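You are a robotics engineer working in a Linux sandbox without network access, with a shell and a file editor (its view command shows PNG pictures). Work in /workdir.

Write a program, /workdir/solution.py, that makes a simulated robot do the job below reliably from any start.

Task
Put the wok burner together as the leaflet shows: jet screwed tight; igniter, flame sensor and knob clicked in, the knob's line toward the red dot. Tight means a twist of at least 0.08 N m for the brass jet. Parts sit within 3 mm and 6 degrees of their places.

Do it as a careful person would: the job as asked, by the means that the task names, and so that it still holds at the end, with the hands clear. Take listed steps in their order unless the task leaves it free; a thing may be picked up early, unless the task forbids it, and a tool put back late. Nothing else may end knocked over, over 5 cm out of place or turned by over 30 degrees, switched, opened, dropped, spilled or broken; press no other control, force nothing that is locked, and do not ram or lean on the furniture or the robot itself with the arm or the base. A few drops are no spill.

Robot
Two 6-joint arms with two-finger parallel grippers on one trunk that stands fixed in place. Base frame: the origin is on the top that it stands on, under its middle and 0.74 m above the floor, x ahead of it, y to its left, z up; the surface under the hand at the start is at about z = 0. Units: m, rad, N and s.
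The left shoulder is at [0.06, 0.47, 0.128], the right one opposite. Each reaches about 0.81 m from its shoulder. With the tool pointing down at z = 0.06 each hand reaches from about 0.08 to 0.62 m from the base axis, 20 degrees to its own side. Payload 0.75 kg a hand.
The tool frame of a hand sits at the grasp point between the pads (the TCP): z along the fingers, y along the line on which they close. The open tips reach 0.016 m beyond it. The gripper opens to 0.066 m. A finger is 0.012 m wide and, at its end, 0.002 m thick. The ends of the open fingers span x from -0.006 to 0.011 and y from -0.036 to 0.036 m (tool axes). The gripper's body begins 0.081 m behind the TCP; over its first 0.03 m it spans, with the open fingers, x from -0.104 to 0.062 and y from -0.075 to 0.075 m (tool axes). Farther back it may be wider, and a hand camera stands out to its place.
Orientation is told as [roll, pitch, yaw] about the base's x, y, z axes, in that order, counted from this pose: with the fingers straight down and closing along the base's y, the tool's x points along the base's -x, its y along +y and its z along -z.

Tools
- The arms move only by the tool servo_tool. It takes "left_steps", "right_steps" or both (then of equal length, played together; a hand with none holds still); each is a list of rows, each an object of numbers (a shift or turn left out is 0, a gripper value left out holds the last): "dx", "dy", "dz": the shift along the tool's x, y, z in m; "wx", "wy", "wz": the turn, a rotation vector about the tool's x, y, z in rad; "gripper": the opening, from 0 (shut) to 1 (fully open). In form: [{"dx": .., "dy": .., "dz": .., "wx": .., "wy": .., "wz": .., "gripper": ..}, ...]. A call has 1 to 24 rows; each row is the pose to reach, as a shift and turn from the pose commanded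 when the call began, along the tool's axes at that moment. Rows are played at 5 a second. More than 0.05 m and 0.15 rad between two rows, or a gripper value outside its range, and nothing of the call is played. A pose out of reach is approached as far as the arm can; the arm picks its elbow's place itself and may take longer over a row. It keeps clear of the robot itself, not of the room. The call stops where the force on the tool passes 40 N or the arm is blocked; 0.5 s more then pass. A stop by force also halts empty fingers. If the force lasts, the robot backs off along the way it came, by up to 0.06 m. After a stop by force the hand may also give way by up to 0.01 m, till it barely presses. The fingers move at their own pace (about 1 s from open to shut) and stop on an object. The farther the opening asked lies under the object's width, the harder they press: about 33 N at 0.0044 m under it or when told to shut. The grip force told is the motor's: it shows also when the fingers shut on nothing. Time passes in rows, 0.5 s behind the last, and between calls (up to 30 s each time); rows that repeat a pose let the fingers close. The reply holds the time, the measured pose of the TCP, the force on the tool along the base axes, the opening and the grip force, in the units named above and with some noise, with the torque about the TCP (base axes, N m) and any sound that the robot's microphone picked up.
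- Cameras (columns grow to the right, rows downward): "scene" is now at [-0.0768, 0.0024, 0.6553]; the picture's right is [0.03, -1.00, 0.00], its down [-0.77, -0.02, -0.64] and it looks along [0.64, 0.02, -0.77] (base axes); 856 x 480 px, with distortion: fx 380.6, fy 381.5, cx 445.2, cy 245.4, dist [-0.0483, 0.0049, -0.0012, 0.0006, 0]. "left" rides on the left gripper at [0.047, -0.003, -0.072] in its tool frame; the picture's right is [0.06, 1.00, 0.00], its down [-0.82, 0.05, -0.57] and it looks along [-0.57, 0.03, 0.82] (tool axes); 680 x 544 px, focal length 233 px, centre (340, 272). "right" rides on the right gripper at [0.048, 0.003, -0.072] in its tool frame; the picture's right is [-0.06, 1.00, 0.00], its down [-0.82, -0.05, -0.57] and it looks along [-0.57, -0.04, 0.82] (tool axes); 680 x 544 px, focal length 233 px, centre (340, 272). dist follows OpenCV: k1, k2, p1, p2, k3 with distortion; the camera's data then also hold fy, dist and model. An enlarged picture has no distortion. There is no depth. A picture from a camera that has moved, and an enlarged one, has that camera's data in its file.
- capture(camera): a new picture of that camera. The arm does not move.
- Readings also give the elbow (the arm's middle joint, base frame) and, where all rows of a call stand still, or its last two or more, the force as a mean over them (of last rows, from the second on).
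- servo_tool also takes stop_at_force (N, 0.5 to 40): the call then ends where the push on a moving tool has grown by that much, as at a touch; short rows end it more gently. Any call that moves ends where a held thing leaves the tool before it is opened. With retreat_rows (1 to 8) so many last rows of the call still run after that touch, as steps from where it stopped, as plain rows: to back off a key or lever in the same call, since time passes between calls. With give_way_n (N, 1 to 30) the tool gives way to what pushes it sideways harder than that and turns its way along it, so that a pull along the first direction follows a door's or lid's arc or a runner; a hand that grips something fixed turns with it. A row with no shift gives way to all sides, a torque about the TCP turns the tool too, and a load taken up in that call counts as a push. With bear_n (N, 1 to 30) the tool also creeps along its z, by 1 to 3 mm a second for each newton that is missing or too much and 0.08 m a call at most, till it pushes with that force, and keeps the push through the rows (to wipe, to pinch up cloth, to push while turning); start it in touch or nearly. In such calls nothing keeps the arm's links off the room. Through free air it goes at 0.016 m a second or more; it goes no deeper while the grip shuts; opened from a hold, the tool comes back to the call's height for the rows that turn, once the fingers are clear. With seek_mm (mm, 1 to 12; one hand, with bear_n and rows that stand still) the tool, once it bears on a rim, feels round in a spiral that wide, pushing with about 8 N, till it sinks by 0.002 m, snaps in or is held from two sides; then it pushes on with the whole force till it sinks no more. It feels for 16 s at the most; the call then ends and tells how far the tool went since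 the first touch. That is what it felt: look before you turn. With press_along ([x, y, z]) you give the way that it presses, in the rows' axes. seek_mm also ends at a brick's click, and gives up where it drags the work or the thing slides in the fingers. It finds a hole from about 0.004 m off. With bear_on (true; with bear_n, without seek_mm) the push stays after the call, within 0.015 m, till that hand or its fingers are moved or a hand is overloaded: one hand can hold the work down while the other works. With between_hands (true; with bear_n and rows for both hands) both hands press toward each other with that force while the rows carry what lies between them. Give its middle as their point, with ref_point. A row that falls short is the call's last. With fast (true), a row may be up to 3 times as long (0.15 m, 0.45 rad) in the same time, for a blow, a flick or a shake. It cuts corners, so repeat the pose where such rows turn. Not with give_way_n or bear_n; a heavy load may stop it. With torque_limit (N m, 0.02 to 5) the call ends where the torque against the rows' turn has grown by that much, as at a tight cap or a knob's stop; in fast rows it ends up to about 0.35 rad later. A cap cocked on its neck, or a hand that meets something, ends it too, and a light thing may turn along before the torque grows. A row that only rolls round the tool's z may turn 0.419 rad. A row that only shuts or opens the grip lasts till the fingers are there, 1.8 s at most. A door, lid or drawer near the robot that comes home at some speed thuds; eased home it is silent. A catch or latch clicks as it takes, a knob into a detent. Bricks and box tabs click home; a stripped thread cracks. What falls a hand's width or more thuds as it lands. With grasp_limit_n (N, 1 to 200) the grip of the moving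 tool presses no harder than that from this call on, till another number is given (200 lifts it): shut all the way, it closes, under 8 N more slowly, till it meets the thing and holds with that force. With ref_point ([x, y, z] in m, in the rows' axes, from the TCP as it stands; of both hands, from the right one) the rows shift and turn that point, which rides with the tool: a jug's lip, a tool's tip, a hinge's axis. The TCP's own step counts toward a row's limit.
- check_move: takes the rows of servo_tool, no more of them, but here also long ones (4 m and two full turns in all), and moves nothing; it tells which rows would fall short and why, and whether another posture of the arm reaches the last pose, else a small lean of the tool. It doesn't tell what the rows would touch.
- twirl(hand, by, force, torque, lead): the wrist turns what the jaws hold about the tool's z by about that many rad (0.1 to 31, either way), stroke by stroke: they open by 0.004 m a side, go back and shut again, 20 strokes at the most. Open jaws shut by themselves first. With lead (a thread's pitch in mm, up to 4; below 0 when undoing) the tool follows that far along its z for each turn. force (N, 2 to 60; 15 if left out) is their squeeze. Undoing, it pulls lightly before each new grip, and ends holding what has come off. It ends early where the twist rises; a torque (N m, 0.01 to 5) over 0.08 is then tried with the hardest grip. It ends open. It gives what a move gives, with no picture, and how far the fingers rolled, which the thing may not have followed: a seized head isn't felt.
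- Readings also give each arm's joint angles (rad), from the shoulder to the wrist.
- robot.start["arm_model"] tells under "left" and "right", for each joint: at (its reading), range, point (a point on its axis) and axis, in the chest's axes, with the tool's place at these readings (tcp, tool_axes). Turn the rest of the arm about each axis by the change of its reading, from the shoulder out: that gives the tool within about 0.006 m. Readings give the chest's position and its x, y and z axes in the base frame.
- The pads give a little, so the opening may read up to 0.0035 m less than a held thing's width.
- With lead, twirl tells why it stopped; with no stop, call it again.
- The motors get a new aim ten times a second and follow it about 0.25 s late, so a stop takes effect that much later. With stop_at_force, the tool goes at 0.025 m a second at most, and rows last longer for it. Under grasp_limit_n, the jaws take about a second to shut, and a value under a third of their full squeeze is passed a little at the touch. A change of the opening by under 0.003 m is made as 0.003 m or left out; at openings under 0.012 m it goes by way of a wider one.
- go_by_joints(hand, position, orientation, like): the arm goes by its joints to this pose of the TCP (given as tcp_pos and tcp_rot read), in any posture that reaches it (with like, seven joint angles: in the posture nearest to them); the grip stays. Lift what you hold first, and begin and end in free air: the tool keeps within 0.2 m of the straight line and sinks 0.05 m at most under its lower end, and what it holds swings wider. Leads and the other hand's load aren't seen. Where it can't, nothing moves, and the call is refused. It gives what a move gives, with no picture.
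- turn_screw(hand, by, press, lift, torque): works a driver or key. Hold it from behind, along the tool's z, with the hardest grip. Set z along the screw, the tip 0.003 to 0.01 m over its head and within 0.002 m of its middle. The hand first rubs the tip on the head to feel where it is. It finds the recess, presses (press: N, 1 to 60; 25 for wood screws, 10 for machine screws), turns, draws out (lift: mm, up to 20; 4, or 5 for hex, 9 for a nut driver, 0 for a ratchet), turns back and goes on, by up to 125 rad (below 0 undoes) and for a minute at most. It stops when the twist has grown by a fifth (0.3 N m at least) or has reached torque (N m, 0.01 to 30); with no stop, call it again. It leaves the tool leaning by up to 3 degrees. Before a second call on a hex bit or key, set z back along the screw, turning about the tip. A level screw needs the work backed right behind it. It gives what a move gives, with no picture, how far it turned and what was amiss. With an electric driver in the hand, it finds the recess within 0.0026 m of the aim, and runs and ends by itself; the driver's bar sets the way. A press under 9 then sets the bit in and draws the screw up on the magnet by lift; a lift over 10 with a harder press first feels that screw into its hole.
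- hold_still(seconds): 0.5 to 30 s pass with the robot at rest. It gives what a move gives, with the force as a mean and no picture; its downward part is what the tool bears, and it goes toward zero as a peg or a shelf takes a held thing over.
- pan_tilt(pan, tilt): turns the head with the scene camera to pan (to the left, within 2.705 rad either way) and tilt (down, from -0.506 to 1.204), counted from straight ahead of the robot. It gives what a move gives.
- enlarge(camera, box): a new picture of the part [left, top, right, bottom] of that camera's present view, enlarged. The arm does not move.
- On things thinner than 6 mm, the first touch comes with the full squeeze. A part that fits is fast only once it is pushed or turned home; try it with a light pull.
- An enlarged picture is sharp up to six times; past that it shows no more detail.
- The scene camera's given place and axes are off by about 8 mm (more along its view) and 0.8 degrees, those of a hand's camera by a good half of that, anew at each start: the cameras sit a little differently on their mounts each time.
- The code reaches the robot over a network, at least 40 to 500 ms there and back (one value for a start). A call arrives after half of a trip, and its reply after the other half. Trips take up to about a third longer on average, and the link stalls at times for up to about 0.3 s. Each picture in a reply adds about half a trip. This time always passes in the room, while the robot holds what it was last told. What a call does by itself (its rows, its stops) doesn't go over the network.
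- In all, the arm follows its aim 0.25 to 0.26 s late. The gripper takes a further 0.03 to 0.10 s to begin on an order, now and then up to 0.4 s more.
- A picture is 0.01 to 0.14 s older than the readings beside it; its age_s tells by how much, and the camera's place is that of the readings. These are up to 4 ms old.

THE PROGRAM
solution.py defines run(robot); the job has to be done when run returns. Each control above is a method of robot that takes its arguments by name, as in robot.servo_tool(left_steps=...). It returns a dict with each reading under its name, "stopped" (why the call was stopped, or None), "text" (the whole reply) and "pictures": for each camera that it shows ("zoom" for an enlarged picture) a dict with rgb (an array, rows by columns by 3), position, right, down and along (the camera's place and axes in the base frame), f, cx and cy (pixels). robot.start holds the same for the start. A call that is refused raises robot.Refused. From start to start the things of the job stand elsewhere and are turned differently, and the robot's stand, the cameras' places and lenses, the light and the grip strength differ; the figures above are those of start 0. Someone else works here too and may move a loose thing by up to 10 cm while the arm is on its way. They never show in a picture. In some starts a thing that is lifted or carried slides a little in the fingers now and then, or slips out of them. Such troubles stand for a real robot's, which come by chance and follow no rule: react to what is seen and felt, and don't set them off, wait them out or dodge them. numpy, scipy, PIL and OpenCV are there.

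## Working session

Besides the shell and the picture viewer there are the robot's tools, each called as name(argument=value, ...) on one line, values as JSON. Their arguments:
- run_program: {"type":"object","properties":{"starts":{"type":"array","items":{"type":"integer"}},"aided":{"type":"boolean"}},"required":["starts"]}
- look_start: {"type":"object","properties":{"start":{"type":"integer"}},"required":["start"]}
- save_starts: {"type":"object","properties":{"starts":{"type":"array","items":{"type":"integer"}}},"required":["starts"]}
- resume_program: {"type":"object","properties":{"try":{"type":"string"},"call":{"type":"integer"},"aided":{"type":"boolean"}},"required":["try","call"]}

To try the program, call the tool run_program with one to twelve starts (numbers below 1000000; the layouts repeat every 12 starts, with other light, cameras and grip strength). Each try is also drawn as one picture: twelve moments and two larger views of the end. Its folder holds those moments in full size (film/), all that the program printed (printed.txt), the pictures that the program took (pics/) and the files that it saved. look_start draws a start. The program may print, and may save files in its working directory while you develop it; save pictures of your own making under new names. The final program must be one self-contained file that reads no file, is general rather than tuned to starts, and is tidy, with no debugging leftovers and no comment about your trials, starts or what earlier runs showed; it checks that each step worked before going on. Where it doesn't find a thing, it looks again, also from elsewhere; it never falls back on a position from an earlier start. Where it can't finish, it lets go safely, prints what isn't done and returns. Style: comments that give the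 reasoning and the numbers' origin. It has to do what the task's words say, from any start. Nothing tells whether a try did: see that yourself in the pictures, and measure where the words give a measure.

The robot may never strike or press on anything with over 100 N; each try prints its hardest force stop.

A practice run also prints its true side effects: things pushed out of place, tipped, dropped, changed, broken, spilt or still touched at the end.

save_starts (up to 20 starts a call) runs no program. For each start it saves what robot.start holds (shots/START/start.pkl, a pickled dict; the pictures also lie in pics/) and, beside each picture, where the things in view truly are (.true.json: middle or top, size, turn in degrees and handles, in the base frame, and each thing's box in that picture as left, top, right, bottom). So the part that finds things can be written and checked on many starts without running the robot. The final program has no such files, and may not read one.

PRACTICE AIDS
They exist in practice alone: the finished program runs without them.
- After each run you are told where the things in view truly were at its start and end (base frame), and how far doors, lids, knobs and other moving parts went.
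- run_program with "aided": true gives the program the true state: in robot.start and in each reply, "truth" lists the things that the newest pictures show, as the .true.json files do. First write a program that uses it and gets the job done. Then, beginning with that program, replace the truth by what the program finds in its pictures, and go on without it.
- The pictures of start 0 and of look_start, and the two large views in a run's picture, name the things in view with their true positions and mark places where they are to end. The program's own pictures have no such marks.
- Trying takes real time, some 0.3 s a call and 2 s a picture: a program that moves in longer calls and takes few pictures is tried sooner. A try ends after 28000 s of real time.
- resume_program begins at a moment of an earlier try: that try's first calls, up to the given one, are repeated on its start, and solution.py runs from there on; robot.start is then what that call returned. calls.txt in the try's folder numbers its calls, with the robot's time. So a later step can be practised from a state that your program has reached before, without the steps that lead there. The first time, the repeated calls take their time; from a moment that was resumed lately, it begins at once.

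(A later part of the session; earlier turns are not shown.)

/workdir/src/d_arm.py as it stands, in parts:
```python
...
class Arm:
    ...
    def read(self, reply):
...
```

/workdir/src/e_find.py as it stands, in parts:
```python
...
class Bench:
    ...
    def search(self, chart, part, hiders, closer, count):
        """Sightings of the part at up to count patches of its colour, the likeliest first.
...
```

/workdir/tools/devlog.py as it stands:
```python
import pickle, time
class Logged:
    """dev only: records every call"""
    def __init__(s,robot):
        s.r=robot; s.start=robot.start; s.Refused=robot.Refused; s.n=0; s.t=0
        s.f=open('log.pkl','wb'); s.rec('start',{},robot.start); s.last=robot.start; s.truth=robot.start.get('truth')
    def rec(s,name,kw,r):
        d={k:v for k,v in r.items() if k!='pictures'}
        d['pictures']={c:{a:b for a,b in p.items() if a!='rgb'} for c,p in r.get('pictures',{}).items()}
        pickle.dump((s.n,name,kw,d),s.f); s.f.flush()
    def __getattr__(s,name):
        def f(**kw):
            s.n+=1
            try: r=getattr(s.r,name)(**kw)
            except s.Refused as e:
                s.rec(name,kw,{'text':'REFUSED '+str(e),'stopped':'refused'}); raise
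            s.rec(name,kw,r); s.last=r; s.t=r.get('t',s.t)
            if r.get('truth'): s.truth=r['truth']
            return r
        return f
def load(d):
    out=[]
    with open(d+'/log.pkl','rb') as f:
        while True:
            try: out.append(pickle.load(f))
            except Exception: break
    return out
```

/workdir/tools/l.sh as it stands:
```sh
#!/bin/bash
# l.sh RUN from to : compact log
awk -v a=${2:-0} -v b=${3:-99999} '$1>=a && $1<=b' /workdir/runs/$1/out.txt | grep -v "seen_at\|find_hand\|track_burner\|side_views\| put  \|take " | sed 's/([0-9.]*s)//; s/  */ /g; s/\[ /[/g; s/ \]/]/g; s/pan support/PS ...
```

resume_program(try="039_start200", call=563, aided=true)

```text
start 200: the program ran to its end; ended at 1008 s after 115 calls; force stops 0; side effects: none; picture: runs/044_start200/film.png
truly, at the start (base frame, m): grey mixing tube middle [0.143, 0.23, 0.007], turned 78.0 degrees; grey burner head middle [0.465, 0.279, 0.017], turned -6.0 degrees; large brass flame ring middle [0.528, 0.453, 0.011], turned 53.0 degrees; black cover ring middle [0.312, 0.399, 0.012], turned -65.0 degrees; small brass crown middle [0.333, -0.14, 0.015], turned -89.0 degrees; black centre disc middle [0.525, -0.379, 0.006], turned -67.0 degrees; black pan support arm middle [0.463, -0.128, 0.045], turned 1.0 degrees; black pan support arm middle [0.464, -0.188, 0.045], turned 1.0 degrees; black pan support arm middle [0.465, -0.248, 0.045], turned 1.0 degrees; black pan support arm middle [0.466, -0.308, 0.045], turned 1.0 degrees; green bezel middle [0.341, -0.315, 0.016], turned -89.0 degrees; brass jet middle [0.225, -0.184, 0.014], turned 39.0 degrees; white igniter middle [0.217, -0.121, 0.012], turned -41.0 degrees; copper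 flame sensor middle [0.158, -0.227, 0.0], turned 111.0 degrees; black control knob middle [0.178, -0.358, 0.005], turned -38.0 degrees; steel burner base middle [0.364, 0.061, 0.038], turned -89.0 degrees
truly, at the end (base frame, m): grey mixing tube middle [0.377, 0.061, 0.064], turned 124.0 degrees; grey burner head middle [0.376, 0.061, 0.081], turned 31.0 degrees; large brass flame ring middle [0.376, 0.061, 0.089], turned 101.0 degrees; black cover ring middle [0.376, 0.06, 0.096], turned -96.0 degrees; small brass crown middle [0.377, 0.061, 0.092], turned -41.0 degrees; black centre disc middle [0.377, 0.062, 0.101], turned 141.0 degrees; black pan support arm middle [0.463, -0.128, 0.045], turned 1.0 degrees; black pan support arm middle [0.464, -0.188, 0.045], turned 1.0 degrees; black pan support arm middle [0.465, -0.248, 0.045], turned 1.0 degrees; black pan support arm middle [0.466, -0.308, 0.045], turned 1.0 degrees; green bezel middle [0.341, -0.315, 0.016], turned -89.0 degrees; brass jet middle [0.376, 0.061, 0.063], turned -42.0 degrees; white igniter middle [0.375, 0.13, 0.073], turned -99.0 degrees; copper flame sensor middle [0.378, -0.008, 0.073], turned -82.0 degrees; black control knob middle [0.178, -0.358, 0.005], turned -38.0 degrees
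the cover ring has left its seat
no hand can bring the centre disc to its place; trying again
```

```bash
cd /workdir && d=$(ls -d runs/044*); grep review $d/out.txt; W=150 tools/l.sh $(basename $d) 0 70 | head -40
```

```text
   2   854 review ['UNSEATED cover ring'] 0.00/0 0.00/0 0.53/154 0.53/137 0.59/154 0.56/135 0.03/25 0.25/40 0.69/386 0.65/171 0.69/396 0.91/75 0.91/75 0.26/750 0.80/749 0.79/342 0.79/342
  50   913 review [] 0.00/0 0.00/0 0.54/154 0.54/137 0.59/154 0.56/135 0.55/25 0.61/25 0.74/399 0.70/177 0.74/381 0.90/58 0.91/59 0.80/749 0.80/749 0.83/377 0.80/322
 115  1008 review [] 0.00/0 0.00/0 0.55/154 0.55/137 0.60/154 0.56/135 0.57/25 0.81/29 0.73/302 0.69/144 0.74/294 0.91/58 0.90/56 0.80/745 0.80/745 0.84/55 0.78/35 0.71/304 0.71/304
 2 854 review ['UNSEATED cover ring'] 0.79/342
 8 854 survey cover ring? ERR [0.6 0.7 -0.4] tilt 5/5; centre disc? ERR [-2.2 2.5 1.5] tilt 28/29; PS? ERR [0.1 0.8 0.] tilt 0/0; pan support? ERR [-0
 9 864 travel left miss [0.1 2.3 -3.5 0.3 0.2 0.1] 
 10 864 inspect left cover ring at [7.7 -5.4 44.3] tilt 4.9 yaw -44.9 ERR [0.7 0.5 0.3] tilt 5/5 0.73/700 
 14 864 measure left cover ring at [7.4 -5.3 44.] tilt 5.2 yaw -44.9 ERR [0.5 0.6 -0.1] tilt 5/5 0.70/1903 
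 14 864 leg cover ring n4 tot 3.0 room [12. 12.] | L th-0 [lean5 c0.0] [lean0 c0.0] 
 15 870 travel left miss [-0.6 0.5 -2.2 0.2 0.1 0.1] 
 16 870 inspect left cover ring at [7.3 -5.8 44.] tilt 5.2 yaw -37.6 ERR [0.3 0.1 -0.] tilt 5/5 0.79/573 
 18 874 move left miss [0.1 -0.1 0.9 0. 0. 0.] F[0.9, -2.0, 3.5] gap 31.8 
 19 874 inspect left cover ring at [7.2 -5.6 44.3] tilt 5.2 yaw -37.6 ERR [0.2 0.2 0.2] tilt 5/5 0.80/524 
 21 877 move left miss [-0.4 -0. -1.1 0.1 0.1 0.1] F[1.4, -1.3, 4.1] gap 31.8 
 22 879 jaws F[4.8, -4.6, 1.7] gap 20.0 
 23 881 feel left miss [-0.2 1.4 -1.3 0. -0. -0.1] F[0.5, -2.2, -9.5] gap 20.0 
 24 882 travel left miss [0.6 -0.1 -2.3 -0. 0. -0.2] 
 28 882 measure left cover ring at [1.2 0. 57.2] tilt 0.1 yaw -30.1 ERR [0.6 0.5 0.2] tilt 0/0 inhand [-0.8 0.1 -0.5 -0. -0.1 -0.] 0.76/1717 
 36 896 approach left miss [-0.3 -0.4 0.3 -0. 0.2 -0.1] F[1.0, -1.7, 0.7] gap 20.0 
 40 896 measure left cover ring at [-0.5 -0.4 48.5] tilt 0.0 yaw -30.1 ERR [-0.2 -0.1 0.5] tilt 0/0 inhand [-0.8 0.1 -0.4 -0.2 -0.3 -0.] 0.75/1717 
 41 901 feel left miss [-0.1 -0.2 2.5 -0. -0.1 0.2] F[5.1, -3.1, 10.0] gap 20.0 
 42 903 jaws F[4.0, -6.2, 0.0] gap 32.0 
 44 906 move left miss [-0.4 -0.6 1.9 -0.1 0. -0.] F[-0.3, 0.3, -5.1] gap 32.0 
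 48 906 measure left cover ring at [0. -0.6 38.7] tilt 0.2 yaw -29.7 ERR [0.5 0.9 -0.4] tilt 0/0 0.78/1964 
 48 906 install ======== cover ring DONE wall 81 0.78/1964 
 50 913 review [] 0.80/322
 56 913 survey centre disc? ERR [-2.2 2.5 1.5] tilt 28/29; PS? ERR [0.1 0.8 0.] tilt 0/0; pan support? ERR [-0. 0.7 0.] tilt 0/0; pan support? ERR [-0
 57 923 travel right miss [-2.4 0.5 -3.2 0. 0.4 0.3] 
 58 923 inspect right centre disc at [140.9 -448.1 -36.] tilt 151.1 yaw -104.4 ERR [0.4 -0.8 3.1] tilt 151/29 0.44/295 
 58 923 leg centre disc !!no hand can bring the centre disc to its place
 58 923 RECOVER Trouble: no hand can bring the centre disc to its place
 59 925 jaws F[4.0, 0.3, 1.2] gap 66.0 
 61 928 move right miss [0.2 -0.1 -0.5 -0. -0. -0.] F[0.7, 0.5, -5.9] gap 66.0 
 68 932 survey centre disc? ERR [0.4 -0.8 3.] tilt 151/29; PS? ERR [0.1 0.8 0.] tilt 0/0; pan support? ERR [-0. 0.7 0.] tilt 0/0; pan support? ERR [-0
 69 940 travel right miss [-2. 2.3 -0.9 -0. 0.5 0.3] 
 70 940 inspect right centre disc at [141.3 -440.8 -50.2] tilt 28.9 yaw -136.5 ERR [0.7 -0.1 0.7] tilt 29/29 0.56/379 
 70 940 leg centre disc n42 tot 3.8 room [12. 12.] | R th38 [lean12 c0.2] [lean38 c0.6] 
```

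```bash
cd /workdir && grep "====" runs/039_start196/out.txt | tail -3 | cut -c1-60; W=175 tools/l.sh 039_start196 1065 1200 | grep -v survey | head -70
```

```text
1082  1136 install ======== pan support DONE wall 1703 0.66/
1388  1416 install ======== bezel DONE wall 2105 0.65/1707 0
1521  1514 install ======== knob DONE wall 2223 0.65/809 0.7
1070 1128 approach right miss [-0. -0. -0.3 -0.1 -0.2 0.3] F[-0.2, 0.5, 2.2] gap 9.9 
1074 1128 measure right PS at [-76.3 -76.2 19.6] tilt 0.3 yaw -134.8 ERR [0.2 0.8 -0.3] tilt 0/0 inhand [5. 0.2 -4.7 0.2 2.8 0.1] 0.62/376 
1075 1132 feel right miss [0.2 0.1 3.6 -0.1 -0.1 0.1] F[0.5, 2.1, 5.0] gap 9.9 
1076 1134 jaws F[8.0, 9.1, 2.0] gap 21.8 
1078 1136 move right miss [-1. -0.2 -2.9 -0.2 0.2 0.] F[0.2, -1.6, -6.5] gap 21.8 
1082 1136 measure right PS at [-76.3 -76. -0.8] tilt 0.2 yaw -135.6 ERR [0.5 0.7 -0.7] tilt 0/0 0.63/347 
1082 1136 install ======== PS DONE wall 1703 0.63/347 
1089 1141 leg bezel n32 tot 3.3 room [12. 12.] | R th-0 [lean0 c0.1] [lean0 c0.2] 
1090 1147 travel right miss [0.4 -0.3 -0.5 -0. 0.1 -0.] 
1091 1147 inspect right bezel at [-42.1 -375.8 -36.7] tilt 0.1 yaw 9.3 ERR [-0.2 -0.2 -0.2] tilt 0/0 0.87/284 
1093 1149 move right miss [1.3 -0.5 0.3 -0. 0.1 -0.] F[0.7, 1.0, 4.5] gap 58.0 
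1094 1149 inspect right bezel at [-41.5 -375.8 -37.3] tilt 0.1 yaw 9.3 ERR [0.4 -0.3 -0.8] tilt 0/0 0.87/283 
1096 1152 move right miss [-0.7 -0.9 0. 0.1 -0. 0.] F[2.1, 0.5, 4.8] gap 58.0 
1097 1154 jaws F[0.4, 0.8, -1.0] gap 44.4 
1098 1155 feel right miss [-1. -0.3 -0.7 -0.1 0.3 0.3] F[-0.3, 0.0, -7.6] gap 44.4 
1099 1159 travel right miss [-0.7 0.5 5.8 0.7 -0.2 0.2] 
1103 1159 measure right bezel at [-115.9 0.4 38.4] tilt 0.3 yaw -29.9 ERR [0.4 0.2 -0.1] tilt 0/0 inhand [-0.9 0. -0.3 0.3 0.2 0.] 0.78/683 
1119 1177 approach right miss [-1.4 1.3 -1.1 0.1 0. 0.2] F[1.2, 4.4, 4.5] gap 44.4 
1123 1177 measure right bezel at [-116.9 1.4 20.6] tilt 0.1 yaw -29.8 ERR [-0.5 0.3 -0.9] tilt 0/0 inhand [-0.9 0. -0.3 0.3 0.1 0.] 0.76/668 
1139 1195 approach right miss [-1.3 0.3 -0.7 -0.1 -0.2 0.1] F[-4.8, -7.3, -0.4] gap 44.4 
1143 1195 measure right bezel at [-116.4 0.3 21.] tilt 0.2 yaw -30.0 ERR [-0.2 0.1 -0.5] tilt 0/1 inhand [-0.9 0. -0.4 0.4 0.1 0.] 0.75/668 
1159 1213 approach right miss [-1.3 0.6 0.2 0. -0.1 0.2] F[5.7, 11.9, 2.7] gap 44.4 
1163 1213 measure right bezel at [-116.7 0.7 21.7] tilt 0.2 yaw -29.8 ERR [-0.3 0.5 -0.8] tilt 0/1 inhand [-0.8 0. -0.4 0.4 -0. 0.] 0.76/668 
1164 1217 feel right miss [-1.7 1.6 5.9 0.5 -0. 0.3] F[4.9, 10.4, 14.4] gap 43.9 
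1165 1219 feel right miss [-1.6 0.1 -2.3 0. 0. 0.2] F[-0.8, -0.5, -7.0] gap 43.9 
1169 1219 measure right bezel at [-115.8 -0.2 24.4] tilt 9.8 yaw -29.8 ERR [0.1 0.9 -0.2] tilt 10/10 inhand [-1.8 0.1 -1.6 0.9 -9.8 0.] 0.75/645 
1181 1233 approach right miss [-0. 0.4 2.5 0.1 -0.1 0.1] F[0.4, 3.2, 4.9] gap 43.7 
1185 1233 measure right bezel at [-115.8 1. 24.] tilt 0.4 yaw -29.9 ERR [-0.5 0.7 -0.5] tilt 0/1 inhand [-1.8 0.1 -1.6 0.8 -10.1 -0.] 0.74/747 
1193 1243 approach right miss [-0.3 -0.3 1.4 0.1 0. 0.1] F[0.1, -0.3, 3.8] gap 43.7 
1197 1243 measure right bezel at [-115.5 0.1 22.7] tilt 0.2 yaw -29.9 ERR [-0.2 0.8 -0.8] tilt 0/0 inhand [-1.8 0.1 -1.6 0.7 -10. -0.] 0.73/749 
1198 1247 feel right miss [0.1 0.4 6.4 0.3 0.1 -0.1] F[5.0, 5.8, 15.0] gap 43.9 
1199 1249 feel right miss [0.2 -0.2 -1.2 -0. 0.2 -0.4] F[-1.1, -2.0, -6.7] gap 43.9 
```

```bash
cd /workdir && cat > /tmp/t.py <<'E'
exec(open('/workdir/tools/dev.py').read())
L=load('runs/'+sys.argv[1]); h=sys.argv[4]
for n,name,kw,d in L:
    if int(sys.argv[2])<=n<=int(sys.argv[3]) and d.get('t'):
        print(n,name[:6],np.array(d[h+'_tcp_pos'])*1000,d[h+'_ft_force'],d[h+'_torque'],(np.array(d[h+'_joint angles'])[JOINTS]*1000).astype(int),(np.array(kw['like'])[JOINTS]*1000).round().astype(int) if 'like' in kw else '')
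E
python3 /tmp/t.py 039_start196 1104 1160 right;  W=175 tools/l.sh 039_start196 1200 1390 | grep -v "survey\|approach" | head -70
```

```text
1104 go_by_ [281.5  20.4  96.3] [6.3, 12.3, 3.6] [-0.24, 0.19, 0.0] [1126  749  860   58 1580 1822] [1127  723  857   55 1578 1819]
1105 hold_s [281.5  20.4  96.1] [5.8, 11.9, 3.2] [-0.28, 0.21, -0.03] [1126  749  862   58 1580 1822] 
1106 go_by_ [281.5  20.8  89.4] [2.1, 3.4, 4.5] [-0.3, 0.02, 0.03] [1126  756  871   59 1566 1824] [1122  750  870   65 1562 1827]
1107 hold_s [281.4  21.   88.5] [-0.9, -1.8, 2.6] [-0.22, 0.0, 0.05] [1126  757  873   59 1564 1824] 
1108 go_by_ [282.1  20.3  94.5] [-0.2, -1.3, -6.0] [0.34, -0.07, -0.03] [1126  749  866   54 1574 1822] [1126  703  845   53 1585 1819]
1109 hold_s [282.   20.6  96.6] [-0.4, -2.2, -6.2] [0.33, -0.04, -0.06] [1126  749  860   54 1580 1822] 
1110 go_by_ [280.8  21.1  89.7] [0.8, 4.5, 4.0] [-0.34, 0.08, 0.05] [1126  756  871   63 1566 1822] [1122  751  870   65 1562 1827]
1111 hold_s [280.6  21.   88.4] [1.6, 2.9, 4.4] [-0.3, 0.08, 0.03] [1126  757  873   63 1564 1822] 
1112 go_by_ [281.8  20.3  92.9] [-0.7, -0.6, -6.6] [0.33, -0.05, -0.04] [1124  752  867   58 1573 1819] [1126  705  845   54 1584 1820]
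1113 hold_s [282.   20.1  94. ] [-0.1, -2.2, -6.9] [0.29, -0.05, -0.02] [1124  750  866   58 1574 1819] 
1114 go_by_ [281.4  21.   88.9] [1.9, 3.8, 4.7] [-0.3, 0.13, 0.05] [1126  757  871   59 1566 1824] [1122  752  871   64 1562 1827]
1115 hold_s [281.2  20.6  87.6] [1.4, 5.5, 4.8] [-0.37, 0.1, 0.03] [1124  757  876   61 1562 1824] 
1116 go_by_ [282.3  20.7  94.5] [0.3, -0.6, -5.9] [0.33, -0.07, -0.02] [1126  754  857   56 1580 1822] [1126  705  842   53 1585 1819]
1117 hold_s [282.3  21.   95.1] [0.4, -1.4, -5.8] [0.34, -0.06, -0.04] [1126  754  855   56 1581 1822] 
1118 go_by_ [281.   21.1  88.1] [-0.1, 0.4, 3.7] [-0.22, 0.04, 0.05] [1124  761  867   63 1569 1824] [1122  752  870   64 1562 1829]
1119 hold_s [281.3  21.4  86.7] [1.2, 4.4, 4.5] [-0.33, 0.11, 0.04] [1124  761  871   63 1562 1826] 
1124 go_by_ [282.1  20.5  94.4] [-0.3, -0.2, -6.4] [0.32, -0.09, -0.04] [1124  754  859   58 1580 1822] [1126  704  844   55 1585 1819]
1125 hold_s [282.1  20.7  95.2] [-0.3, -2.5, -6.2] [0.36, -0.09, -0.05] [1124  754  855   58 1583 1822] 
1126 go_by_ [281.2  21.1  89.7] [1.4, 3.3, 2.6] [-0.21, 0.03, 0.04] [1124  756  873   65 1564 1824] [1121  750  871   65 1563 1829]
1127 hold_s [281.4  20.9  88.8] [0.0, 2.2, 3.8] [-0.27, 0.05, 0.03] [1122  757  873   66 1564 1824] 
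1128 go_by_ [282.2  20.2  94.9] [-0.3, -0.7, -6.4] [0.33, -0.05, -0.04] [1122  750  864   59 1576 1822] [1126  703  845   55 1584 1818]
1129 hold_s [282.4  20.4  95.5] [-0.5, -1.7, -6.2] [0.33, -0.03, -0.02] [1122  750  860   59 1578 1822] 
1130 go_by_ [281.7  20.4  89.6] [2.0, 3.5, 4.5] [-0.25, 0.06, 0.04] [1124  752  880   61 1560 1826] [1121  749  872   64 1563 1829]
1131 hold_s [281.9  20.2  88.9] [1.6, 4.5, 4.3] [-0.32, 0.1, 0.05] [1124  752  881   61 1559 1826] 
1132 go_by_ [281.7  20.5  94.9] [-2.8, -6.5, -3.9] [0.09, 0.06, 0.02] [1126  752  860   56 1580 1824] [1127  723  845   54 1584 1818]
1133 hold_s [281.5  20.5  94.9] [1.8, 5.4, 0.1] [-0.1, 0.13, -0.02] [1126  752  860   56 1580 1824] 
1134 go_by_ [281.4  21.   88.9] [-1.0, -0.2, 2.7] [-0.2, 0.04, 0.01] [1126  754  878   61 1559 1824] [1121  750  871   64 1563 1829]
1135 hold_s [281.1  21.   87.5] [1.0, 4.3, 4.0] [-0.14, -0.01, 0.04] [1124  756  878   63 1559 1827] 
1136 go_by_ [282.4  20.9  94.2] [-0.1, -1.8, -5.8] [0.3, -0.07, -0.08] [1124  756  855   56 1581 1824] [1126  703  844   54 1584 1818]
1137 hold_s [282.5  20.9  97.2] [6.4, 11.6, -0.8] [-0.08, 0.05, -0.03] [1124  752  852   56 1585 1819] 
1138 go_by_ [281.8  20.6  90.3] [1.8, 3.7, 4.1] [-0.29, 0.08, 0.04] [1124  752  878   58 1560 1829] [1121  749  870   64 1564 1829]
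1139 hold_s [281.3  20.6  87.3] [-4.8, -7.3, -0.4] [0.1, -0.14, -0.04] [1124  756  880   59 1560 1829] 
1144 go_by_ [282.1  19.7  92.7] [-0.1, -0.8, -6.5] [0.34, -0.07, 0.01] [1126  754  862   54 1578 1826] [1127  704  849   53 1582 1820]
1145 hold_s [282.2  19.7  93.1] [0.8, -0.9, -6.3] [0.35, -0.08, -0.02] [1126  754  862   54 1578 1826] 
1146 go_by_ [281.5  21.1  90. ] [2.0, 3.8, 3.3] [-0.35, 0.09, -0.01] [1126  754  873   59 1564 1829] [1122  748  871   64 1562 1830]
1147 hold_s [281.3  20.8  89.1] [1.4, 1.9, 3.1] [-0.34, 0.09, 0.06] [1126  754  874   59 1562 1829] 
1148 go_by_ [282.1  20.1  94.6] [0.1, -0.7, -5.4] [0.32, -0.05, -0.06] [1126  747  871   54 1571 1826] [1126  701  847   53 1581 1818]
1149 hold_s [282.2  20.8  97.4] [0.0, -2.3, -6.2] [0.28, -0.11, -0.05] [1126  745  862   54 1576 1822] 
1150 go_by_ [280.9  21.1  91.2] [1.5, 4.0, 3.7] [-0.34, 0.06, 0.07] [1126  754  869   63 1569 1824] [1122  748  871   64 1562 1830]
1151 hold_s [280.9  21.2  90.8] [1.7, 4.0, 5.0] [-0.32, 0.08, 0.04] [1126  754  869   63 1567 1824] 
1152 go_by_ [281.9  20.3  93. ] [-0.4, -2.1, -5.8] [0.31, -0.08, -0.04] [1126  750  869   58 1571 1819] [1126  704  848   54 1581 1818]
1153 hold_s [281.9  20.4  93.8] [-0.7, -1.2, -6.4] [0.32, -0.05, -0.07] [1126  749  869   56 1571 1819] 
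1154 go_by_ [281.3  20.6  88.1] [1.6, 2.8, 4.4] [-0.31, 0.07, 0.07] [1126  752  883   58 1557 1824] [1122  751  873   64 1561 1830]
1155 hold_s [280.9  20.4  84.8] [-4.2, -8.6, -0.5] [0.18, -0.21, 0.04] [1126  757  883   61 1555 1827] 
1156 go_by_ [282.1  20.3  92.9] [-0.1, -1.0, -7.0] [0.26, -0.06, -0.04] [1126  757  857   56 1581 1826] [1126  704  848   54 1582 1819]
1157 hold_s [282.2  20.3  93.4] [-0.5, -1.4, -5.9] [0.32, -0.06, -0.04] [1126  757  855   56 1583 1826] 
1158 go_by_ [281.3  20.7  88.2] [5.9, 12.1, 3.4] [-0.3, 0.08, 0.08] [1126  756  876   61 1560 1827] [1122  729  871   64 1562 1830]
1159 hold_s [281.3  20.7  88.1] [5.7, 11.9, 2.7] [-0.34, 0.04, 0.06] [1126  756  878   61 1560 1827] 
1203 1249 measure right bezel at [-114.8 0.2 25.4] tilt 4.6 yaw -30.4 ERR [0.4 0.9 -0.1] tilt 5/5 inhand [-1.9 0. -2.1 1.6 -14.5 0.] 0.74/712 
1215 1259 measure right bezel at [-114.8 -0.1 23.2] tilt 0.1 yaw -30.2 ERR [0.5 0.6 -0.3] tilt 0/0 inhand [-1.9 0. -2. 1.6 -14.6 0.] 0.76/725 
1216 1263 feel right miss [0.1 0.1 6. 0.4 0.3 -0.1] F[6.4, 7.2, 16.2] gap 43.9 
1217 1265 feel right miss [-0.6 -1.4 -3.8 -0.2 0.2 0.1] F[-0.2, -1.0, -7.0] gap 43.9 
1221 1265 measure right bezel at [-115.5 -1.2 22.1] tilt 0.3 yaw -30.0 ERR [-0.3 0.5 -0.4] tilt 0/0 inhand [-1.9 -0. -2.1 1.5 -14.6 0.] 0.75/724 
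1229 1271 measure right bezel at [-114.9 1.1 21.5] tilt 0.3 yaw -30.2 ERR [-0.5 0.7 -0.] tilt 0/0 inhand [-1.9 -0. -2. 1.5 -14.6 0.] 0.77/721 
1230 1275 feel right miss [-0.1 0.3 8. 0.3 0.3 -0.1] F[5.2, 4.6, 16.7] gap 43.9 
1231 1277 feel right miss [0. -0.4 -3.2 -0.1 0.1 -0.3] F[-0.2, -1.2, -6.6] gap 43.9 
1235 1277 measure right bezel at [-114.8 -0.2 22.5] tilt 1.4 yaw -30.3 ERR [0.4 0.5 -0.] tilt 1/1 inhand [-2. 0. -2.2 1.8 -15.9 0.] 0.75/722 
1243 1283 measure right bezel at [-116.5 -0.5 21.7] tilt 0.1 yaw -30.0 ERR [-0.4 0.3 -0.8] tilt 0/0 inhand [-2. -0. -2.1 1.7 -16. 0.] 0.77/724 
1244 1287 feel right miss [1.4 0.3 6.3 0.4 0.2 -0.2] F[7.4, 7.5, 16.0] gap 43.9 
1245 1289 feel right miss [-0.4 -0.3 -2.6 0.1 0.1 -0.2] F[-0.4, 0.1, -6.4] gap 43.9 
1249 1289 measure right bezel at [-115.3 0.1 23.1] tilt 0.1 yaw -30.1 ERR [-0. 0.8 -0.4] tilt 0/0 inhand [-2. 0. -2.2 1.8 -15.9 0.] 0.76/726 
1250 1292 travel right miss [-0.4 -0.5 -2.1 0.1 0.1 -0.1] 
1254 1292 measure right bezel at [-115.5 -0.2 31.2] tilt 0.1 yaw -30.1 ERR [-0.2 0.5 -0.3] tilt 0/0 inhand [-2. 0. -2.2 1.7 -15.9 0.] 0.76/725 
1270 1306 measure right bezel at [-115.4 0. 21.8] tilt 0.1 yaw -29.9 ERR [-0.2 0.7 -0.7] tilt 0/0 inhand [-2. 0. -2.1 1.7 -15.9 0.] 0.77/725 
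1271 1310 feel right miss [0.3 0.2 6.1 0.3 0.2 0.] F[5.7, 4.5, 16.3] gap 43.9 
1272 1312 feel right miss [0.4 -0.6 -1. -0. -0.1 -0.2] F[-1.2, -0.7, -5.7] gap 43.9 
1276 1312 measure right bezel at [-114.8 -0.5 24.8] tilt 0.2 yaw -30.1 ERR [0.4 0.2 -0.7] tilt 0/0 inhand [-2. 0. -2.1 1.7 -16. 0.] 0.77/724 
1284 1318 measure right bezel at [-115.1 0.5 22.1] tilt 0.2 yaw -30.2 ERR [0.2 0.2 -0.4] tilt 0/0 inhand [-2. -0. -2.2 1.7 -15.9 0.] 0.76/723 
1285 1322 feel right miss [0.4 0.3 6.2 0.3 0. -0.2] F[3.8, 2.9, 15.8] gap 43.9 
1286 1324 feel right miss [-0.5 0.1 0.5 0.1 0.1 0.1] F[-1.4, -2.5, -5.8] gap 43.9 
1290 1324 measure right bezel at [-115.4 0.3 26.1] tilt 0.5 yaw -30.0 ERR [-0.1 -0. -0.4] tilt 0/1 inhand [-2. -0. -2.2 1.8 -16.4 0.] 0.77/724 
1302 1334 measure right bezel at [-114.6 -0.4 20.] tilt 0.1 yaw -30.1 ERR [-0.4 0.2 -0.5] tilt 0/0 inhand [-2. 0. -2.3 1.7 -16.4 0.] 0.77/723 
1303 1338 feel right miss [0.6 0. 6.4 0.4 0.1 0.1] F[6.3, 6.0, 16.1] gap 43.9 
1304 1340 feel right miss [-0.5 -0.9 -3.1 -0.1 -0. 0.2] F[0.0, -0.2, -5.9] gap 43.9 
1308 1340 measure right bezel at [-115.3 -0.4 22.5] tilt 0.2 yaw -29.9 ERR [-0.1 0.3 -0.] tilt 0/0 inhand [-2. 0. -2.2 1.7 -16.5 0.] 0.76/724 
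1316 1345 measure right bezel at [-114.8 1.3 20.] tilt 0.2 yaw -29.9 ERR [-0.4 -0. -0.5] tilt 0/0 inhand [-2. 0. -2.2 1.7 -16.5 0.] 0.76/722 
1317 1349 feel right miss [-0.7 0.9 7.8 0.7 0.2 -0.1] F[5.4, 4.6, 14.8] gap 43.9 
1318 1351 feel right miss [-0.4 0.3 -2.9 0. 0.3 -0.] F[-0.2, -1.1, -6.5] gap 43.7 
1322 1351 measure right bezel at [-115.4 0.5 23.2] tilt 4.7 yaw -30.0 ERR [-0.2 0.4 -0.3] tilt 5/5 inhand [-2.1 -0. -2.8 2.3 -21.2 0.] 0.77/729 
1334 1361 measure right bezel at [-116.6 0.2 22.8] tilt 0.3 yaw -30.0 ERR [-0.3 0.1 -0.7] tilt 0/0 inhand [-2.1 0. -2.8 2.2 -21.2 0.] 0.78/737 
1335 1365 feel right miss [0.9 0.4 7.5 0.5 0.2 -0.3] F[7.8, 6.2, 14.8] gap 43.9 
1336 1367 feel right miss [-0.5 -0.4 -2.4 0.1 0.1 -0.1] F[-0.7, -1.7, -6.4] gap 43.7 
1340 1367 measure right bezel at [-115.6 -0.3 23.4] tilt 0.1 yaw -30.1 ERR [-0.4 0.6 -0.1] tilt 0/0 inhand [-2.1 -0. -2.8 2.2 -21.2 0.] 0.77/737 
1341 1370 travel right miss [0.4 -1.2 -1.8 -0.1 -0.1 -0.2] 
1345 1370 measure right bezel at [-114.8 -1. 32.] tilt 0.2 yaw -30.2 ERR [0.5 0.8 -0.5] tilt 0/0 inhand [-2.2 -0. -2.7 2.2 -21.2 0.] 0.78/737 
1346 1376 travel right miss [0.7 0.9 0.4 -0.1 0.1 0.] 
1349 1376 measure right bezel at [-41. -374.3 -22.4] tilt 0.5 yaw 9.3 ERR [-0.3 0.3 0.1] tilt 0/0 inhand [-2.2 -0. -2.7 1.9 -21. -0.] 0.79/243 
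1351 1379 move right miss [0.5 0.1 0.7 0.1 0.1 0.1] F[2.1, -0.7, 4.1] gap 43.7 
1352 1381 feel right miss [0.3 -0.1 1.5 0.1 0. 0.1] F[1.4, 0.1, 8.7] gap 43.7 
1353 1383 jaws F[1.2, 0.8, -0.9] gap 57.6 
1355 1385 move right miss [-0.4 -1.3 -0.8 -0.2 -0. 0.1] F[-0.2, 0.2, -6.4] gap 57.6 
1358 1385 measure right bezel at [-41.4 -375.8 -36.8] tilt 0.6 yaw 9.4 ERR [-0.8 -0.2 -0.3] tilt 1/0 0.78/263 
1358 1385 leg bezel n66 tot 3.6 room [12. 12.] | R th7 [lean8 c0.2] [lean8 c0.5] 
1359 1389 travel right miss [-0.9 -0.1 -0.7 -0.2 0.4 -0.1] 
1360 1389 inspect right bezel at [-41.1 -375.7 -36.7] tilt 0.5 yaw -19.8 ERR [-0.6 -0.1 -0.2] tilt 1/0 0.81/299 
1362 1392 move right miss [-0.6 -0.2 -0.1 -0.3 -0. 0.1] F[0.4, 1.6, 5.8] gap 57.6 
1363 1392 inspect right bezel at [-40.8 -375.5 -36.7] tilt 0.5 yaw -19.8 ERR [-0.3 0. -0.2] tilt 1/0 0.81/297 
1365 1394 move right miss [0. 0.2 -0.2 -0.2 0.1 0.2] F[0.1, 2.1, 5.7] gap 57.6 
1366 1396 jaws F[2.0, 1.5, 1.2] gap 43.7 
1367 1398 feel right miss [-0.3 -0.4 -1.4 -0. 0. -0.4] F[0.0, 0.6, -7.4] gap 43.5 
1368 1402 travel right miss [1.7 -0.5 1.3 0.1 0. 0.1] 
1372 1402 measure right bezel at [-113.1 -0.5 34.9] tilt 0.5 yaw 44.8 ERR [0.2 0.1 -0.6] tilt 1/0 inhand [-0.3 0. -1.1 0.4 0.2 0.1] 0.74/629 
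1380 1408 measure right bezel at [-115.5 0.4 22.1] tilt 0.2 yaw 44.7 ERR [-0. 0.4 -0.4] tilt 0/1 inhand [-0.3 0. -1. 0.4 0. 0.1] 0.74/623 
1381 1412 feel right miss [-0. 0.1 3.9 0.2 -0. -0.2] F[2.5, 5.8, 13.4] gap 43.5 
1382 1414 jaws F[0.2, 1.8, -0.3] gap 57.6 
1384 1416 move right miss [-0.6 0.4 1.3 -0.1 -0. 0.] F[-0.1, -1.9, -5.6] gap 57.6 
1388 1416 measure right bezel at [-115.4 0.2 -0.4] tilt 0.3 yaw 44.7 ERR [-0.1 0.2 -0.9] tilt 0/0 0.79/585 
1388 1416 install ======== bezel DONE wall 2105 0.79/585 
```

```bash
cd /workdir && grep "====" runs/039_start194/out.txt | tail -3 | cut -c1-60; grep "====" runs/039_start193/out.txt | head -3 | cut -c1-60; W=165 tools/l.sh 039_start193 270 600 | grep -v "survey\|travel" | awk '/inhand/{m=1} m' | head -42
```

```text
1043  1136 install ======== pan support DONE wall 1613 0.63/
1205  1299 install ======== bezel DONE wall 1841 0.62/1736 0
1289  1394 install ======== knob DONE wall 1968 0.64/793 0.7
 188   256 install ======== jet DONE wall 431 0.73/1145 0.66
 254   331 install ======== igniter DONE wall 535 0.72/1345 
 595   555 install ======== flame sensor DONE wall 883 0.70/
 322 371 measure right flame sensor at [-1.5 -68.5 28.4] tilt 0.6 yaw -89.5 ERR [0.1 -0.2 0.3] tilt 1/1 inhand [0.3 -0.1 -0.3 0.3 -0.4 0.2] 0.59/445 
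 330 380 approach right miss [0.1 0.6 0.7 -0. 0.1 0.2] F[1.7, 1.7, 3.3] gap 10.3 
 334 380 measure right flame sensor at [0.3 -68.5 17.3] tilt 0.2 yaw -89.5 ERR [0.8 -0.1 0.2] tilt 0/0 inhand [0.4 -0.1 -0.3 0.4 -0.4 0.3] 0.59/445 
 335 384 feel right miss [0.2 0. 8.4 0.7 -0.2 -0.2] F[-0.2, -5.4, 12.6] gap 10.3 
 336 386 feel right miss [-1.1 -0.2 0. 0.3 0.1 0.3] F[-0.7, 0.3, -5.7] gap 10.7 
 340 386 measure right flame sensor at [-1.1 -68.6 20.6] tilt 2.1 yaw -89.4 ERR [0.4 -0. 0.5] tilt 2/2 inhand [0.7 -0.1 0.2 0.4 1.4 0.3] 0.63/456 
 344 391 approach right miss [-0.1 -0.3 -0.1 0. -0.2 -0.2] F[1.4, 1.0, 4.2] gap 10.7 
 348 391 measure right flame sensor at [-0.1 -69.3 16.5] tilt 0.2 yaw -90.0 ERR [0.3 0. 0.4] tilt 0/0 inhand [0.7 -0. 0.2 0.3 1.4 0.2] 0.61/453 
 349 394 feel right miss [0.1 1.5 8.2 1.1 -0.4 -0.1] F[-3.5, -6.3, 16.3] gap 10.7 
 350 396 feel right miss [0.6 0.4 -0. 0.1 -0.1 -0.1] F[-0.2, 0.8, -6.5] gap 10.7 
 354 396 measure right flame sensor at [0.6 -70.5 21.2] tilt 4.7 yaw -89.9 ERR [0.2 -0.4 0.] tilt 5/5 inhand [-0. -0.2 -1.4 0.7 -3.3 0.6] 0.58/455 
 362 405 approach right miss [0. 0.6 0.7 0. 0.1 0.2] F[2.0, 1.5, 3.5] gap 10.7 
 366 405 measure right flame sensor at [0.2 -69.2 17.2] tilt 0.0 yaw -89.5 ERR [0.6 0.2 0.1] tilt 0/0 inhand [-0. -0.1 -1.4 0.6 -3.3 0.6] 0.58/458 
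 367 408 feel right miss [0.2 1.2 8.8 0.6 -0.5 0.1] F[-4.5, -6.8, 12.9] gap 10.7 
 368 410 feel right miss [0.7 0.1 -0.1 0.1 -0. -0.1] F[-0.7, -0.8, -6.5] gap 10.7 
 372 410 measure right flame sensor at [0.5 -69.3 20.8] tilt 0.7 yaw -89.9 ERR [0.1 0.3 0.7] tilt 1/1 inhand [-0.1 -0.3 -1.7 0.9 -4.1 1.] 0.60/457 
 376 415 approach right miss [-0.4 0.1 0.4 0. -0.1 0.] F[0.0, -0.4, 3.6] gap 10.7 
 380 415 measure right flame sensor at [0.4 -68.1 17.] tilt 0.1 yaw -89.8 ERR [0.8 0.3 0.9] tilt 0/0 inhand [-0.1 -0.3 -1.7 0.8 -4.1 0.9] 0.57/456 
 381 418 feel right miss [0.1 4. 13.3 1.4 -0.7 -0.2] F[-1.4, -1.9, 13.9] gap 10.7 
 382 420 feel right miss [0.1 0. 0.2 -0.1 -0.1 -0.2] F[-0.4, 0.0, -6.4] gap 10.7 
 386 420 measure right flame sensor at [0. -73.5 22.5] tilt 15.1 yaw -89.9 ERR [0.5 0.3 0.7] tilt 15/15 inhand [-1.5 -0.3 -6.5 1.1 -19.2 0.9] 0.63/456 
 398 433 approach right miss [0.2 -0.5 0.5 0. -0.1 0.] F[1.1, 2.7, 3.0] gap 10.7 
 402 433 measure right flame sensor at [-0.8 -69.8 17.] tilt 0.4 yaw -89.6 ERR [0.6 -0.5 0.9] tilt 0/0 inhand [-1.4 -0.2 -6.7 1. -19.2 0.7] 0.57/466 
 406 438 approach right miss [0.1 0.2 0.1 -0.1 -0.1 0.1] F[1.6, 1.6, 3.0] gap 10.7 
 410 438 measure right flame sensor at [-1.3 -68.7 16.7] tilt 0.1 yaw -89.4 ERR [0.1 -0.4 0.6] tilt 0/0 inhand [-1.4 -0.2 -6.7 1. -19.3 0.7] 0.58/465 
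 411 442 feel right miss [3.4 -0.4 16. 0.7 0.2 -0.8] F[-4.0, -6.3, 24.8] gap 10.7 
 412 443 feel right miss [-0.2 -0.3 -0.4 -0.2 0. -0.2] F[-0.6, -2.0, -5.3] gap 10.7 
 416 443 measure right flame sensor at [-0.3 -69.6 21.] tilt 0.3 yaw -89.8 ERR [0.1 -0.1 0.9] tilt 0/0 inhand [-1.4 -0.1 -6.9 0.9 -19.4 0.6] 0.58/463 
 421 445 measure right flame sensor at [0.4 -68.9 28.] tilt 0.2 yaw -89.9 ERR [0.9 -0.5 0.9] tilt 0/0 inhand [-1.5 -0.1 -6.9 0.9 -19.5 0.6] 0.58/460 
 426 448 measure right flame sensor at [-1.3 -68.9 27.9] tilt 0.2 yaw -89.4 ERR [0.3 -0.5 0.8] tilt 0/0 inhand [-1.5 -0.1 -6.7 0.9 -19.4 0.6] 0.59/464 
 431 458 measure right flame sensor at [-218. -280.9 -37.1] tilt 89.1 yaw 165.1 ERR [0.6 -0.8 0.3] tilt 89/89 inhand [-1.7 -0.1 -5.8 0.8 -19. 0.5] 0.67/154 
 433 461 move right miss [-0.3 -0.5 -0.4 -0.2 -0.2 0.2] F[0.5, 1.0, 5.5] gap 10.7 
 434 462 feel right miss [0.3 -0.2 2.4 -0.2 -0.3 0.2] F[0.5, 1.1, 5.9] gap 10.7 
 435 464 jaws F[2.7, 1.0, -6.8] gap 28.8 
 437 466 move right miss [0.5 0.2 -0.1 -0. -0.3 0.] F[0.0, 1.1, -8.2] gap 28.8 
 440 466 measure right flame sensor at [-217.9 -280.8 -50.6] tilt 90.2 yaw -106.7 ERR [0.8 -1.5 1.4] tilt 90/90 0.63/173 
 522 466 leg flame sensor n488 tot 9.1 room [16. 12.] | R th60 [lean-30 c4.3] [lean60 c1.9] 
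 525 492 inspect right flame sensor at [-217.6 -280.4 -50.9] tilt 90.2 yaw 135.7 ERR [1.1 -1.2 0.9] tilt 90/90 0.69/168 
 527 494 move right miss [0.4 0.8 0.4 -0. -0.2 -0.3] F[2.6, -0.2, 4.3] gap 28.8 
 528 494 inspect right flame sensor at [-217.7 -280.7 -51.2] tilt 90.2 yaw 135.7 ERR [1. -1.5 0.6] tilt 90/90 0.71/151 
 530 497 move right miss [1.8 -0.2 1.6 0.3 -0.2 0.5] F[8.3, -5.2, 20.5] gap 27.5 
 531 498 jaws F[-1.3, -0.4, 0.6] gap 10.7 
```

```bash
cd /workdir && cat > tools/proud.py <<'E'
import re,sys,glob,collections,numpy as np
S=collections.defaultdict(list); A=collections.defaultdict(list)
for f in sum((glob.glob('/workdir/runs/%s*/out.txt'%a) for a in sys.argv[1:]),[]):
    name=None; prev=''; n0=0
    for l in open(f):
        w=l.split()
        if w[2] in('seen_at','find_hand','track_burner','side_views'): continue
        m=re.search(r'measure \w+ (.*) at .*inhand',l)
        if m: name=m.group(1)
        if w[2]=='approach':
            v=np.array(re.search(r'miss \[(.*?)\]',l).group(1).split(),float); A[w[3]].append((np.hypot(*v[:2]),(int(w[0])-n0)/4))
        if w[2]=='feel' and prev=='approach measure':
            S[name].append(round(float(re.search(r'miss \[(.*?)\]',l).group(1).split()[2])-3,1))
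        prev=(prev.split()[-1:] or [''])[0]+' '+w[2]; n0=int(w[0])
for k,v in S.items(): v=sorted(v); print(k,len(v),'median',v[len(v)//2],v[len(v)*6//10:] if len(v)<60 else v[-15:])
for k,v in A.items(): v=np.array(v); print(k,len(v),'miss pct',np.percentile(v[:,0],[50,90,97]).round(2),'attempts mean %.2f'%v[:,1].mean(),'4x share %.2f'%(v[:,1]>=4).mean())
E
python3 tools/proud.py 039 030
```

```text
jet 26 median 3.1 [3.1, 3.1, 3.2, 3.2, 3.2, 3.3, 3.5, 3.6, 3.8, 6.5, 6.7]
igniter 42 median 2.3 [9.7, 9.7, 9.9, 9.9, 9.9, 10.2, 10.2, 10.2, 10.5, 10.5, 10.5, 10.6, 10.7, 10.8, 11.1, 11.2, 11.5]
flame sensor 34 median 1.9 [2.4, 4.1, 4.6, 5.2, 5.4, 5.4, 5.8, 5.9, 9.5, 9.5, 9.8, 10.3, 10.3, 13.0]
mixing tube 23 median -0.4 [-0.4, -0.3, -0.3, -0.3, -0.3, -0.2, -0.2, -0.2, 0.0, 0.0]
burner head 23 median -0.3 [-0.3, -0.3, -0.2, -0.2, -0.2, -0.1, -0.1, -0.1, 0.0, 0.0]
flame ring 23 median -1.8 [-1.7, -1.5, -1.3, -1.3, -1.2, -1.2, -1.0, -0.8, -0.8, -0.6]
cover ring 24 median -0.7 [-0.6, -0.6, -0.6, -0.5, -0.5, -0.5, -0.4, -0.4, 0.5, 3.9]
crown 25 median -0.4 [-0.3, -0.3, -0.3, -0.2, -0.1, 0.0, 1.1, 1.4, 8.1, 9.8]
centre disc 26 median -0.5 [-0.4, -0.4, -0.4, -0.2, -0.1, 0.2, 0.3, 0.5, 2.9, 3.1, 3.1]
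pan support 150 median 0.0 [9.1, 14.5, 14.8, 15.3, 15.6, 16.4, 16.6, 16.7, 16.9, 17.3, 17.5, 17.5, 17.8, 18.4, 18.6]
bezel 42 median 1.3 [2.7, 2.7, 2.8, 2.8, 2.9, 3.0, 3.1, 3.1, 3.2, 3.2, 3.3, 3.4, 3.4, 3.9, 4.5, 4.8, 5.0]
knob 28 median 1.3 [1.3, 1.3, 1.5, 1.6, 1.6, 1.7, 9.9, 10.8, 11.0, 12.0, 12.7, 13.0]
right 455 miss pct [0.36 0.66 1.03] attempts mean 1.96 4x share 0.09
left 270 miss pct [0.36 0.64 1.03] attempts mean 1.98 4x share 0.08
```

```bash
cd /workdir && cat > /tmp/t.py <<'E'
import re,sys,glob,collections,numpy as np
np.set_printoptions(precision=1,suppress=True)
vec=lambda p,l:np.array(re.search(p+r' \[(.*?)\]',l).group(1).split(),float)
for want,goal in(('igniter',(0,69)),('flame sensor',(0,-69))):
  for f in sum((sorted(glob.glob('/workdir/runs/%s*/out.txt'%a)) for a in('039','030')),[]):
    name=None; prev=''; row=[]
    for l in open(f):
        w=l.split()
        if w[2] in('seen_at','find_hand','track_burner','side_views'): continue
        m=re.search(r'measure \w+ (.*) at .*inhand',l)
        if m: name=m.group(1); ml=l
        if w[2]=='feel' and prev=='approach measure' and name==want:
            v=vec('miss',l); row.append('%s%s t%s %s%s'%(w[3][0],vec('at',ml)[:2]-goal,re.search(r'tilt (\S+)',ml).group(1),'MISS' if v[2]>11 else 'ok',v[:2]))
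        prev=(prev.split()[-1:] or [''])[0]+' '+w[2]
    print(want[:3],f[-11:-8],' | '.join(row).replace('[ ','[').replace(' ]',']').replace('  ',' '))
E
python3 /tmp/t.py
```

```text
ign 192 r[-0.7 -0.1] t0.3 ok[-0.4 0.2]
ign 193 r[-0.4 0.2] t0.6 ok[0.1 0.1]
ign 194 r[-0.4 -0.2] t0.1 ok[0.2 0.1]
ign 195 r[-0.6 -0.3] t0.1 ok[-0. -0.1]
ign 196 r[-0.5 0.5] t0.2 MISS[0.3 1.3] | r[0.1 0.7] t0.4 MISS[1.6 0.7] | r[-0.7 0.1] t0.2 MISS[0.4 0.5] | r[0.1 1.3] t0.2 MISS[0.3 0.8] | r[-1.7 -0.3] t0.2 ok[2. -0.3]
ign 197 r[0. 0.6] t0.2 ok[0.2 0.4]
ign 198 r[0.3 0.3] t0.1 MISS[0.3 2.6] | r[-0.1 -0.1] t0.3 MISS[0.4 1.3] | r[0. 0.] t0.3 ok[-0.4 0.2]
ign 199 r[-0.7 0.1] t0.4 ok[0.2 0.]
ign 200 r[0.2 0.2] t0.2 MISS[0.5 1.8] | r[-0.1 0.] t0.5 ok[-0.4 -0.3]
ign 201 r[0.1 -0.5] t0.1 ok[-0.2 0.5]
ign 202 l[-0.  0.4] t0.4 ok[-0.1 -0.5]
ign 203 r[-1.3 0.8] t0.2 ok[-0.  1.4]
ign 170 l[0.3 -0.3] t0.5 MISS[0.7 0.] | l[-0.3 -0.2] t0.2 MISS[0.6 -0.1] | l[-0. -1.2] t0.1 MISS[0.5 -0.3] | l[1.2 0.5] t0.5 MISS[-0.2 -0.6] | l[-1.1 -0.6] t0.5 ok[1.5 0.5]
ign 171 r[0.2 0.5] t0.3 MISS[0.9 1.7] | r[0.3 -0.1] t0.5 MISS[0.3 1.7] | r[-0.4 -0.8] t0.4 ok[0.1 0.4]
ign 172 r[0.2 -0.3] t0.3 MISS[0.1 0.9] | r[-0.6 0.3] t0.2 ok[0.2 -0.]
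ign 173 r[0.1 0.3] t0.2 ok[0.2 1.2]
ign 174 r[-0.2 0.] t0.8 ok[0.4 1.3]
ign 175 r[0.6 0.1] t0.3 MISS[-0.1 1.9] | r[0.2 0.2] t0.4 MISS[0.1 0.9] | r[-0.2 -0.8] t0.3 ok[0.1 0.6]
ign 176 r[-0.4 0.] t0.5 ok[0.1 -0.1]
ign 177 r[-0.2 0.4] t0.2 MISS[-0.1 1.6] | r[0.2 0.] t0.0 ok[0.2 -0.]
ign 178 r[-0.2 -0.3] t0.1 ok[-0.1 0.7]
ign 179 r[-0.2 0.2] t0.2 ok[0.2 0.3]
ign 180 l[-0.  0.1] t0.3 ok[0.2 -0.3]
ign 181 r[-0.  0.1] t0.1 MISS[0.4 0.2] | r[-0.3 0.3] t0.5 ok[0.6 -0.1]
fla 192 l[0.4 -0.2] t0.3 ok[-0.5 -0.7]
fla 193 r[0.3 0.5] t0.2 ok[0.2 0.] | r[-0.1 -0.3] t0.2 ok[0.1 1.5] | r[0.2 -0.2] t0.0 ok[0.2 1.2] | r[0.4 0.9] t0.1 MISS[0.1 4.] | r[-1.3 0.3] t0.1 MISS[3.4 -0.4] | r[0.1 0.2] t0.5 ok[0.1 2.7] | r[0.1 0.4] t0.1 ok[0.1 0.9]
fla 194 r[-0.1 0.3] t0.3 ok[0.4 0.1]
fla 195 r[-0.1 -0.7] t0.4 ok[0. 0.8]
fla 196 r[-0.1 0.1] t0.4 ok[0.7 -0.4]
fla 197 r[0.2 -0.2] t0.2 MISS[0.2 2.] | r[-0. -0.4] t0.3 ok[-0.2 0.1]
fla 198 r[-0.2 -0.1] t0.2 MISS[0.5 2.9] | r[0.1 0.5] t0.6 ok[-0.  2.8] | r[0.1 -0.4] t0.1 ok[-0.2 0.4]
fla 199 r[0.2 -0.2] t0.2 MISS[0.2 0.1] | r[0. 0.] t0.1 ok[0.3 0.1]
fla 200 r[0.4 -0.1] t0.4 ok[-0.3 0.9]
fla 201 r[0.4 0.1] t0.2 ok[0.3 0.4]
fla 202 r[0.3 0.4] t0.4 ok[0.1 0.3]
fla 203 r[0.2 0.5] t0.3 MISS[0.3 3.1] | r[0. 0.4] t0.4 ok[0. 0.9]
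fla 170 r[0.3 0.] t0.2 ok[0.1 -0.3]
fla 171 r[0.7 0.1] t0.2 ok[0.1 1.8]
fla 172 r[0.3 0.] t0.1 ok[0.4 1.]
fla 173 r[-0.6 -0.2] t0.2 ok[0.1 1.4]
fla 174 
fla 175 r[0.6 -0.2] t0.4 ok[0.2 0.3]
fla 176 r[-0.1 0.2] t0.3 ok[-0.3 0.3]
fla 177 r[0.1 0.1] t0.4 ok[-0.5 -0.2]
fla 178 l[0.4 -0.7] t0.4 ok[0.2 -0.5]
fla 179 r[0.3 -0.3] t0.6 ok[0. 0.9]
fla 180 r[-0.6 -0.1] t0.2 ok[0.7 -0.]
fla 181 l[-0.3 0.2] t0.5 ok[0.2 0.1]
```

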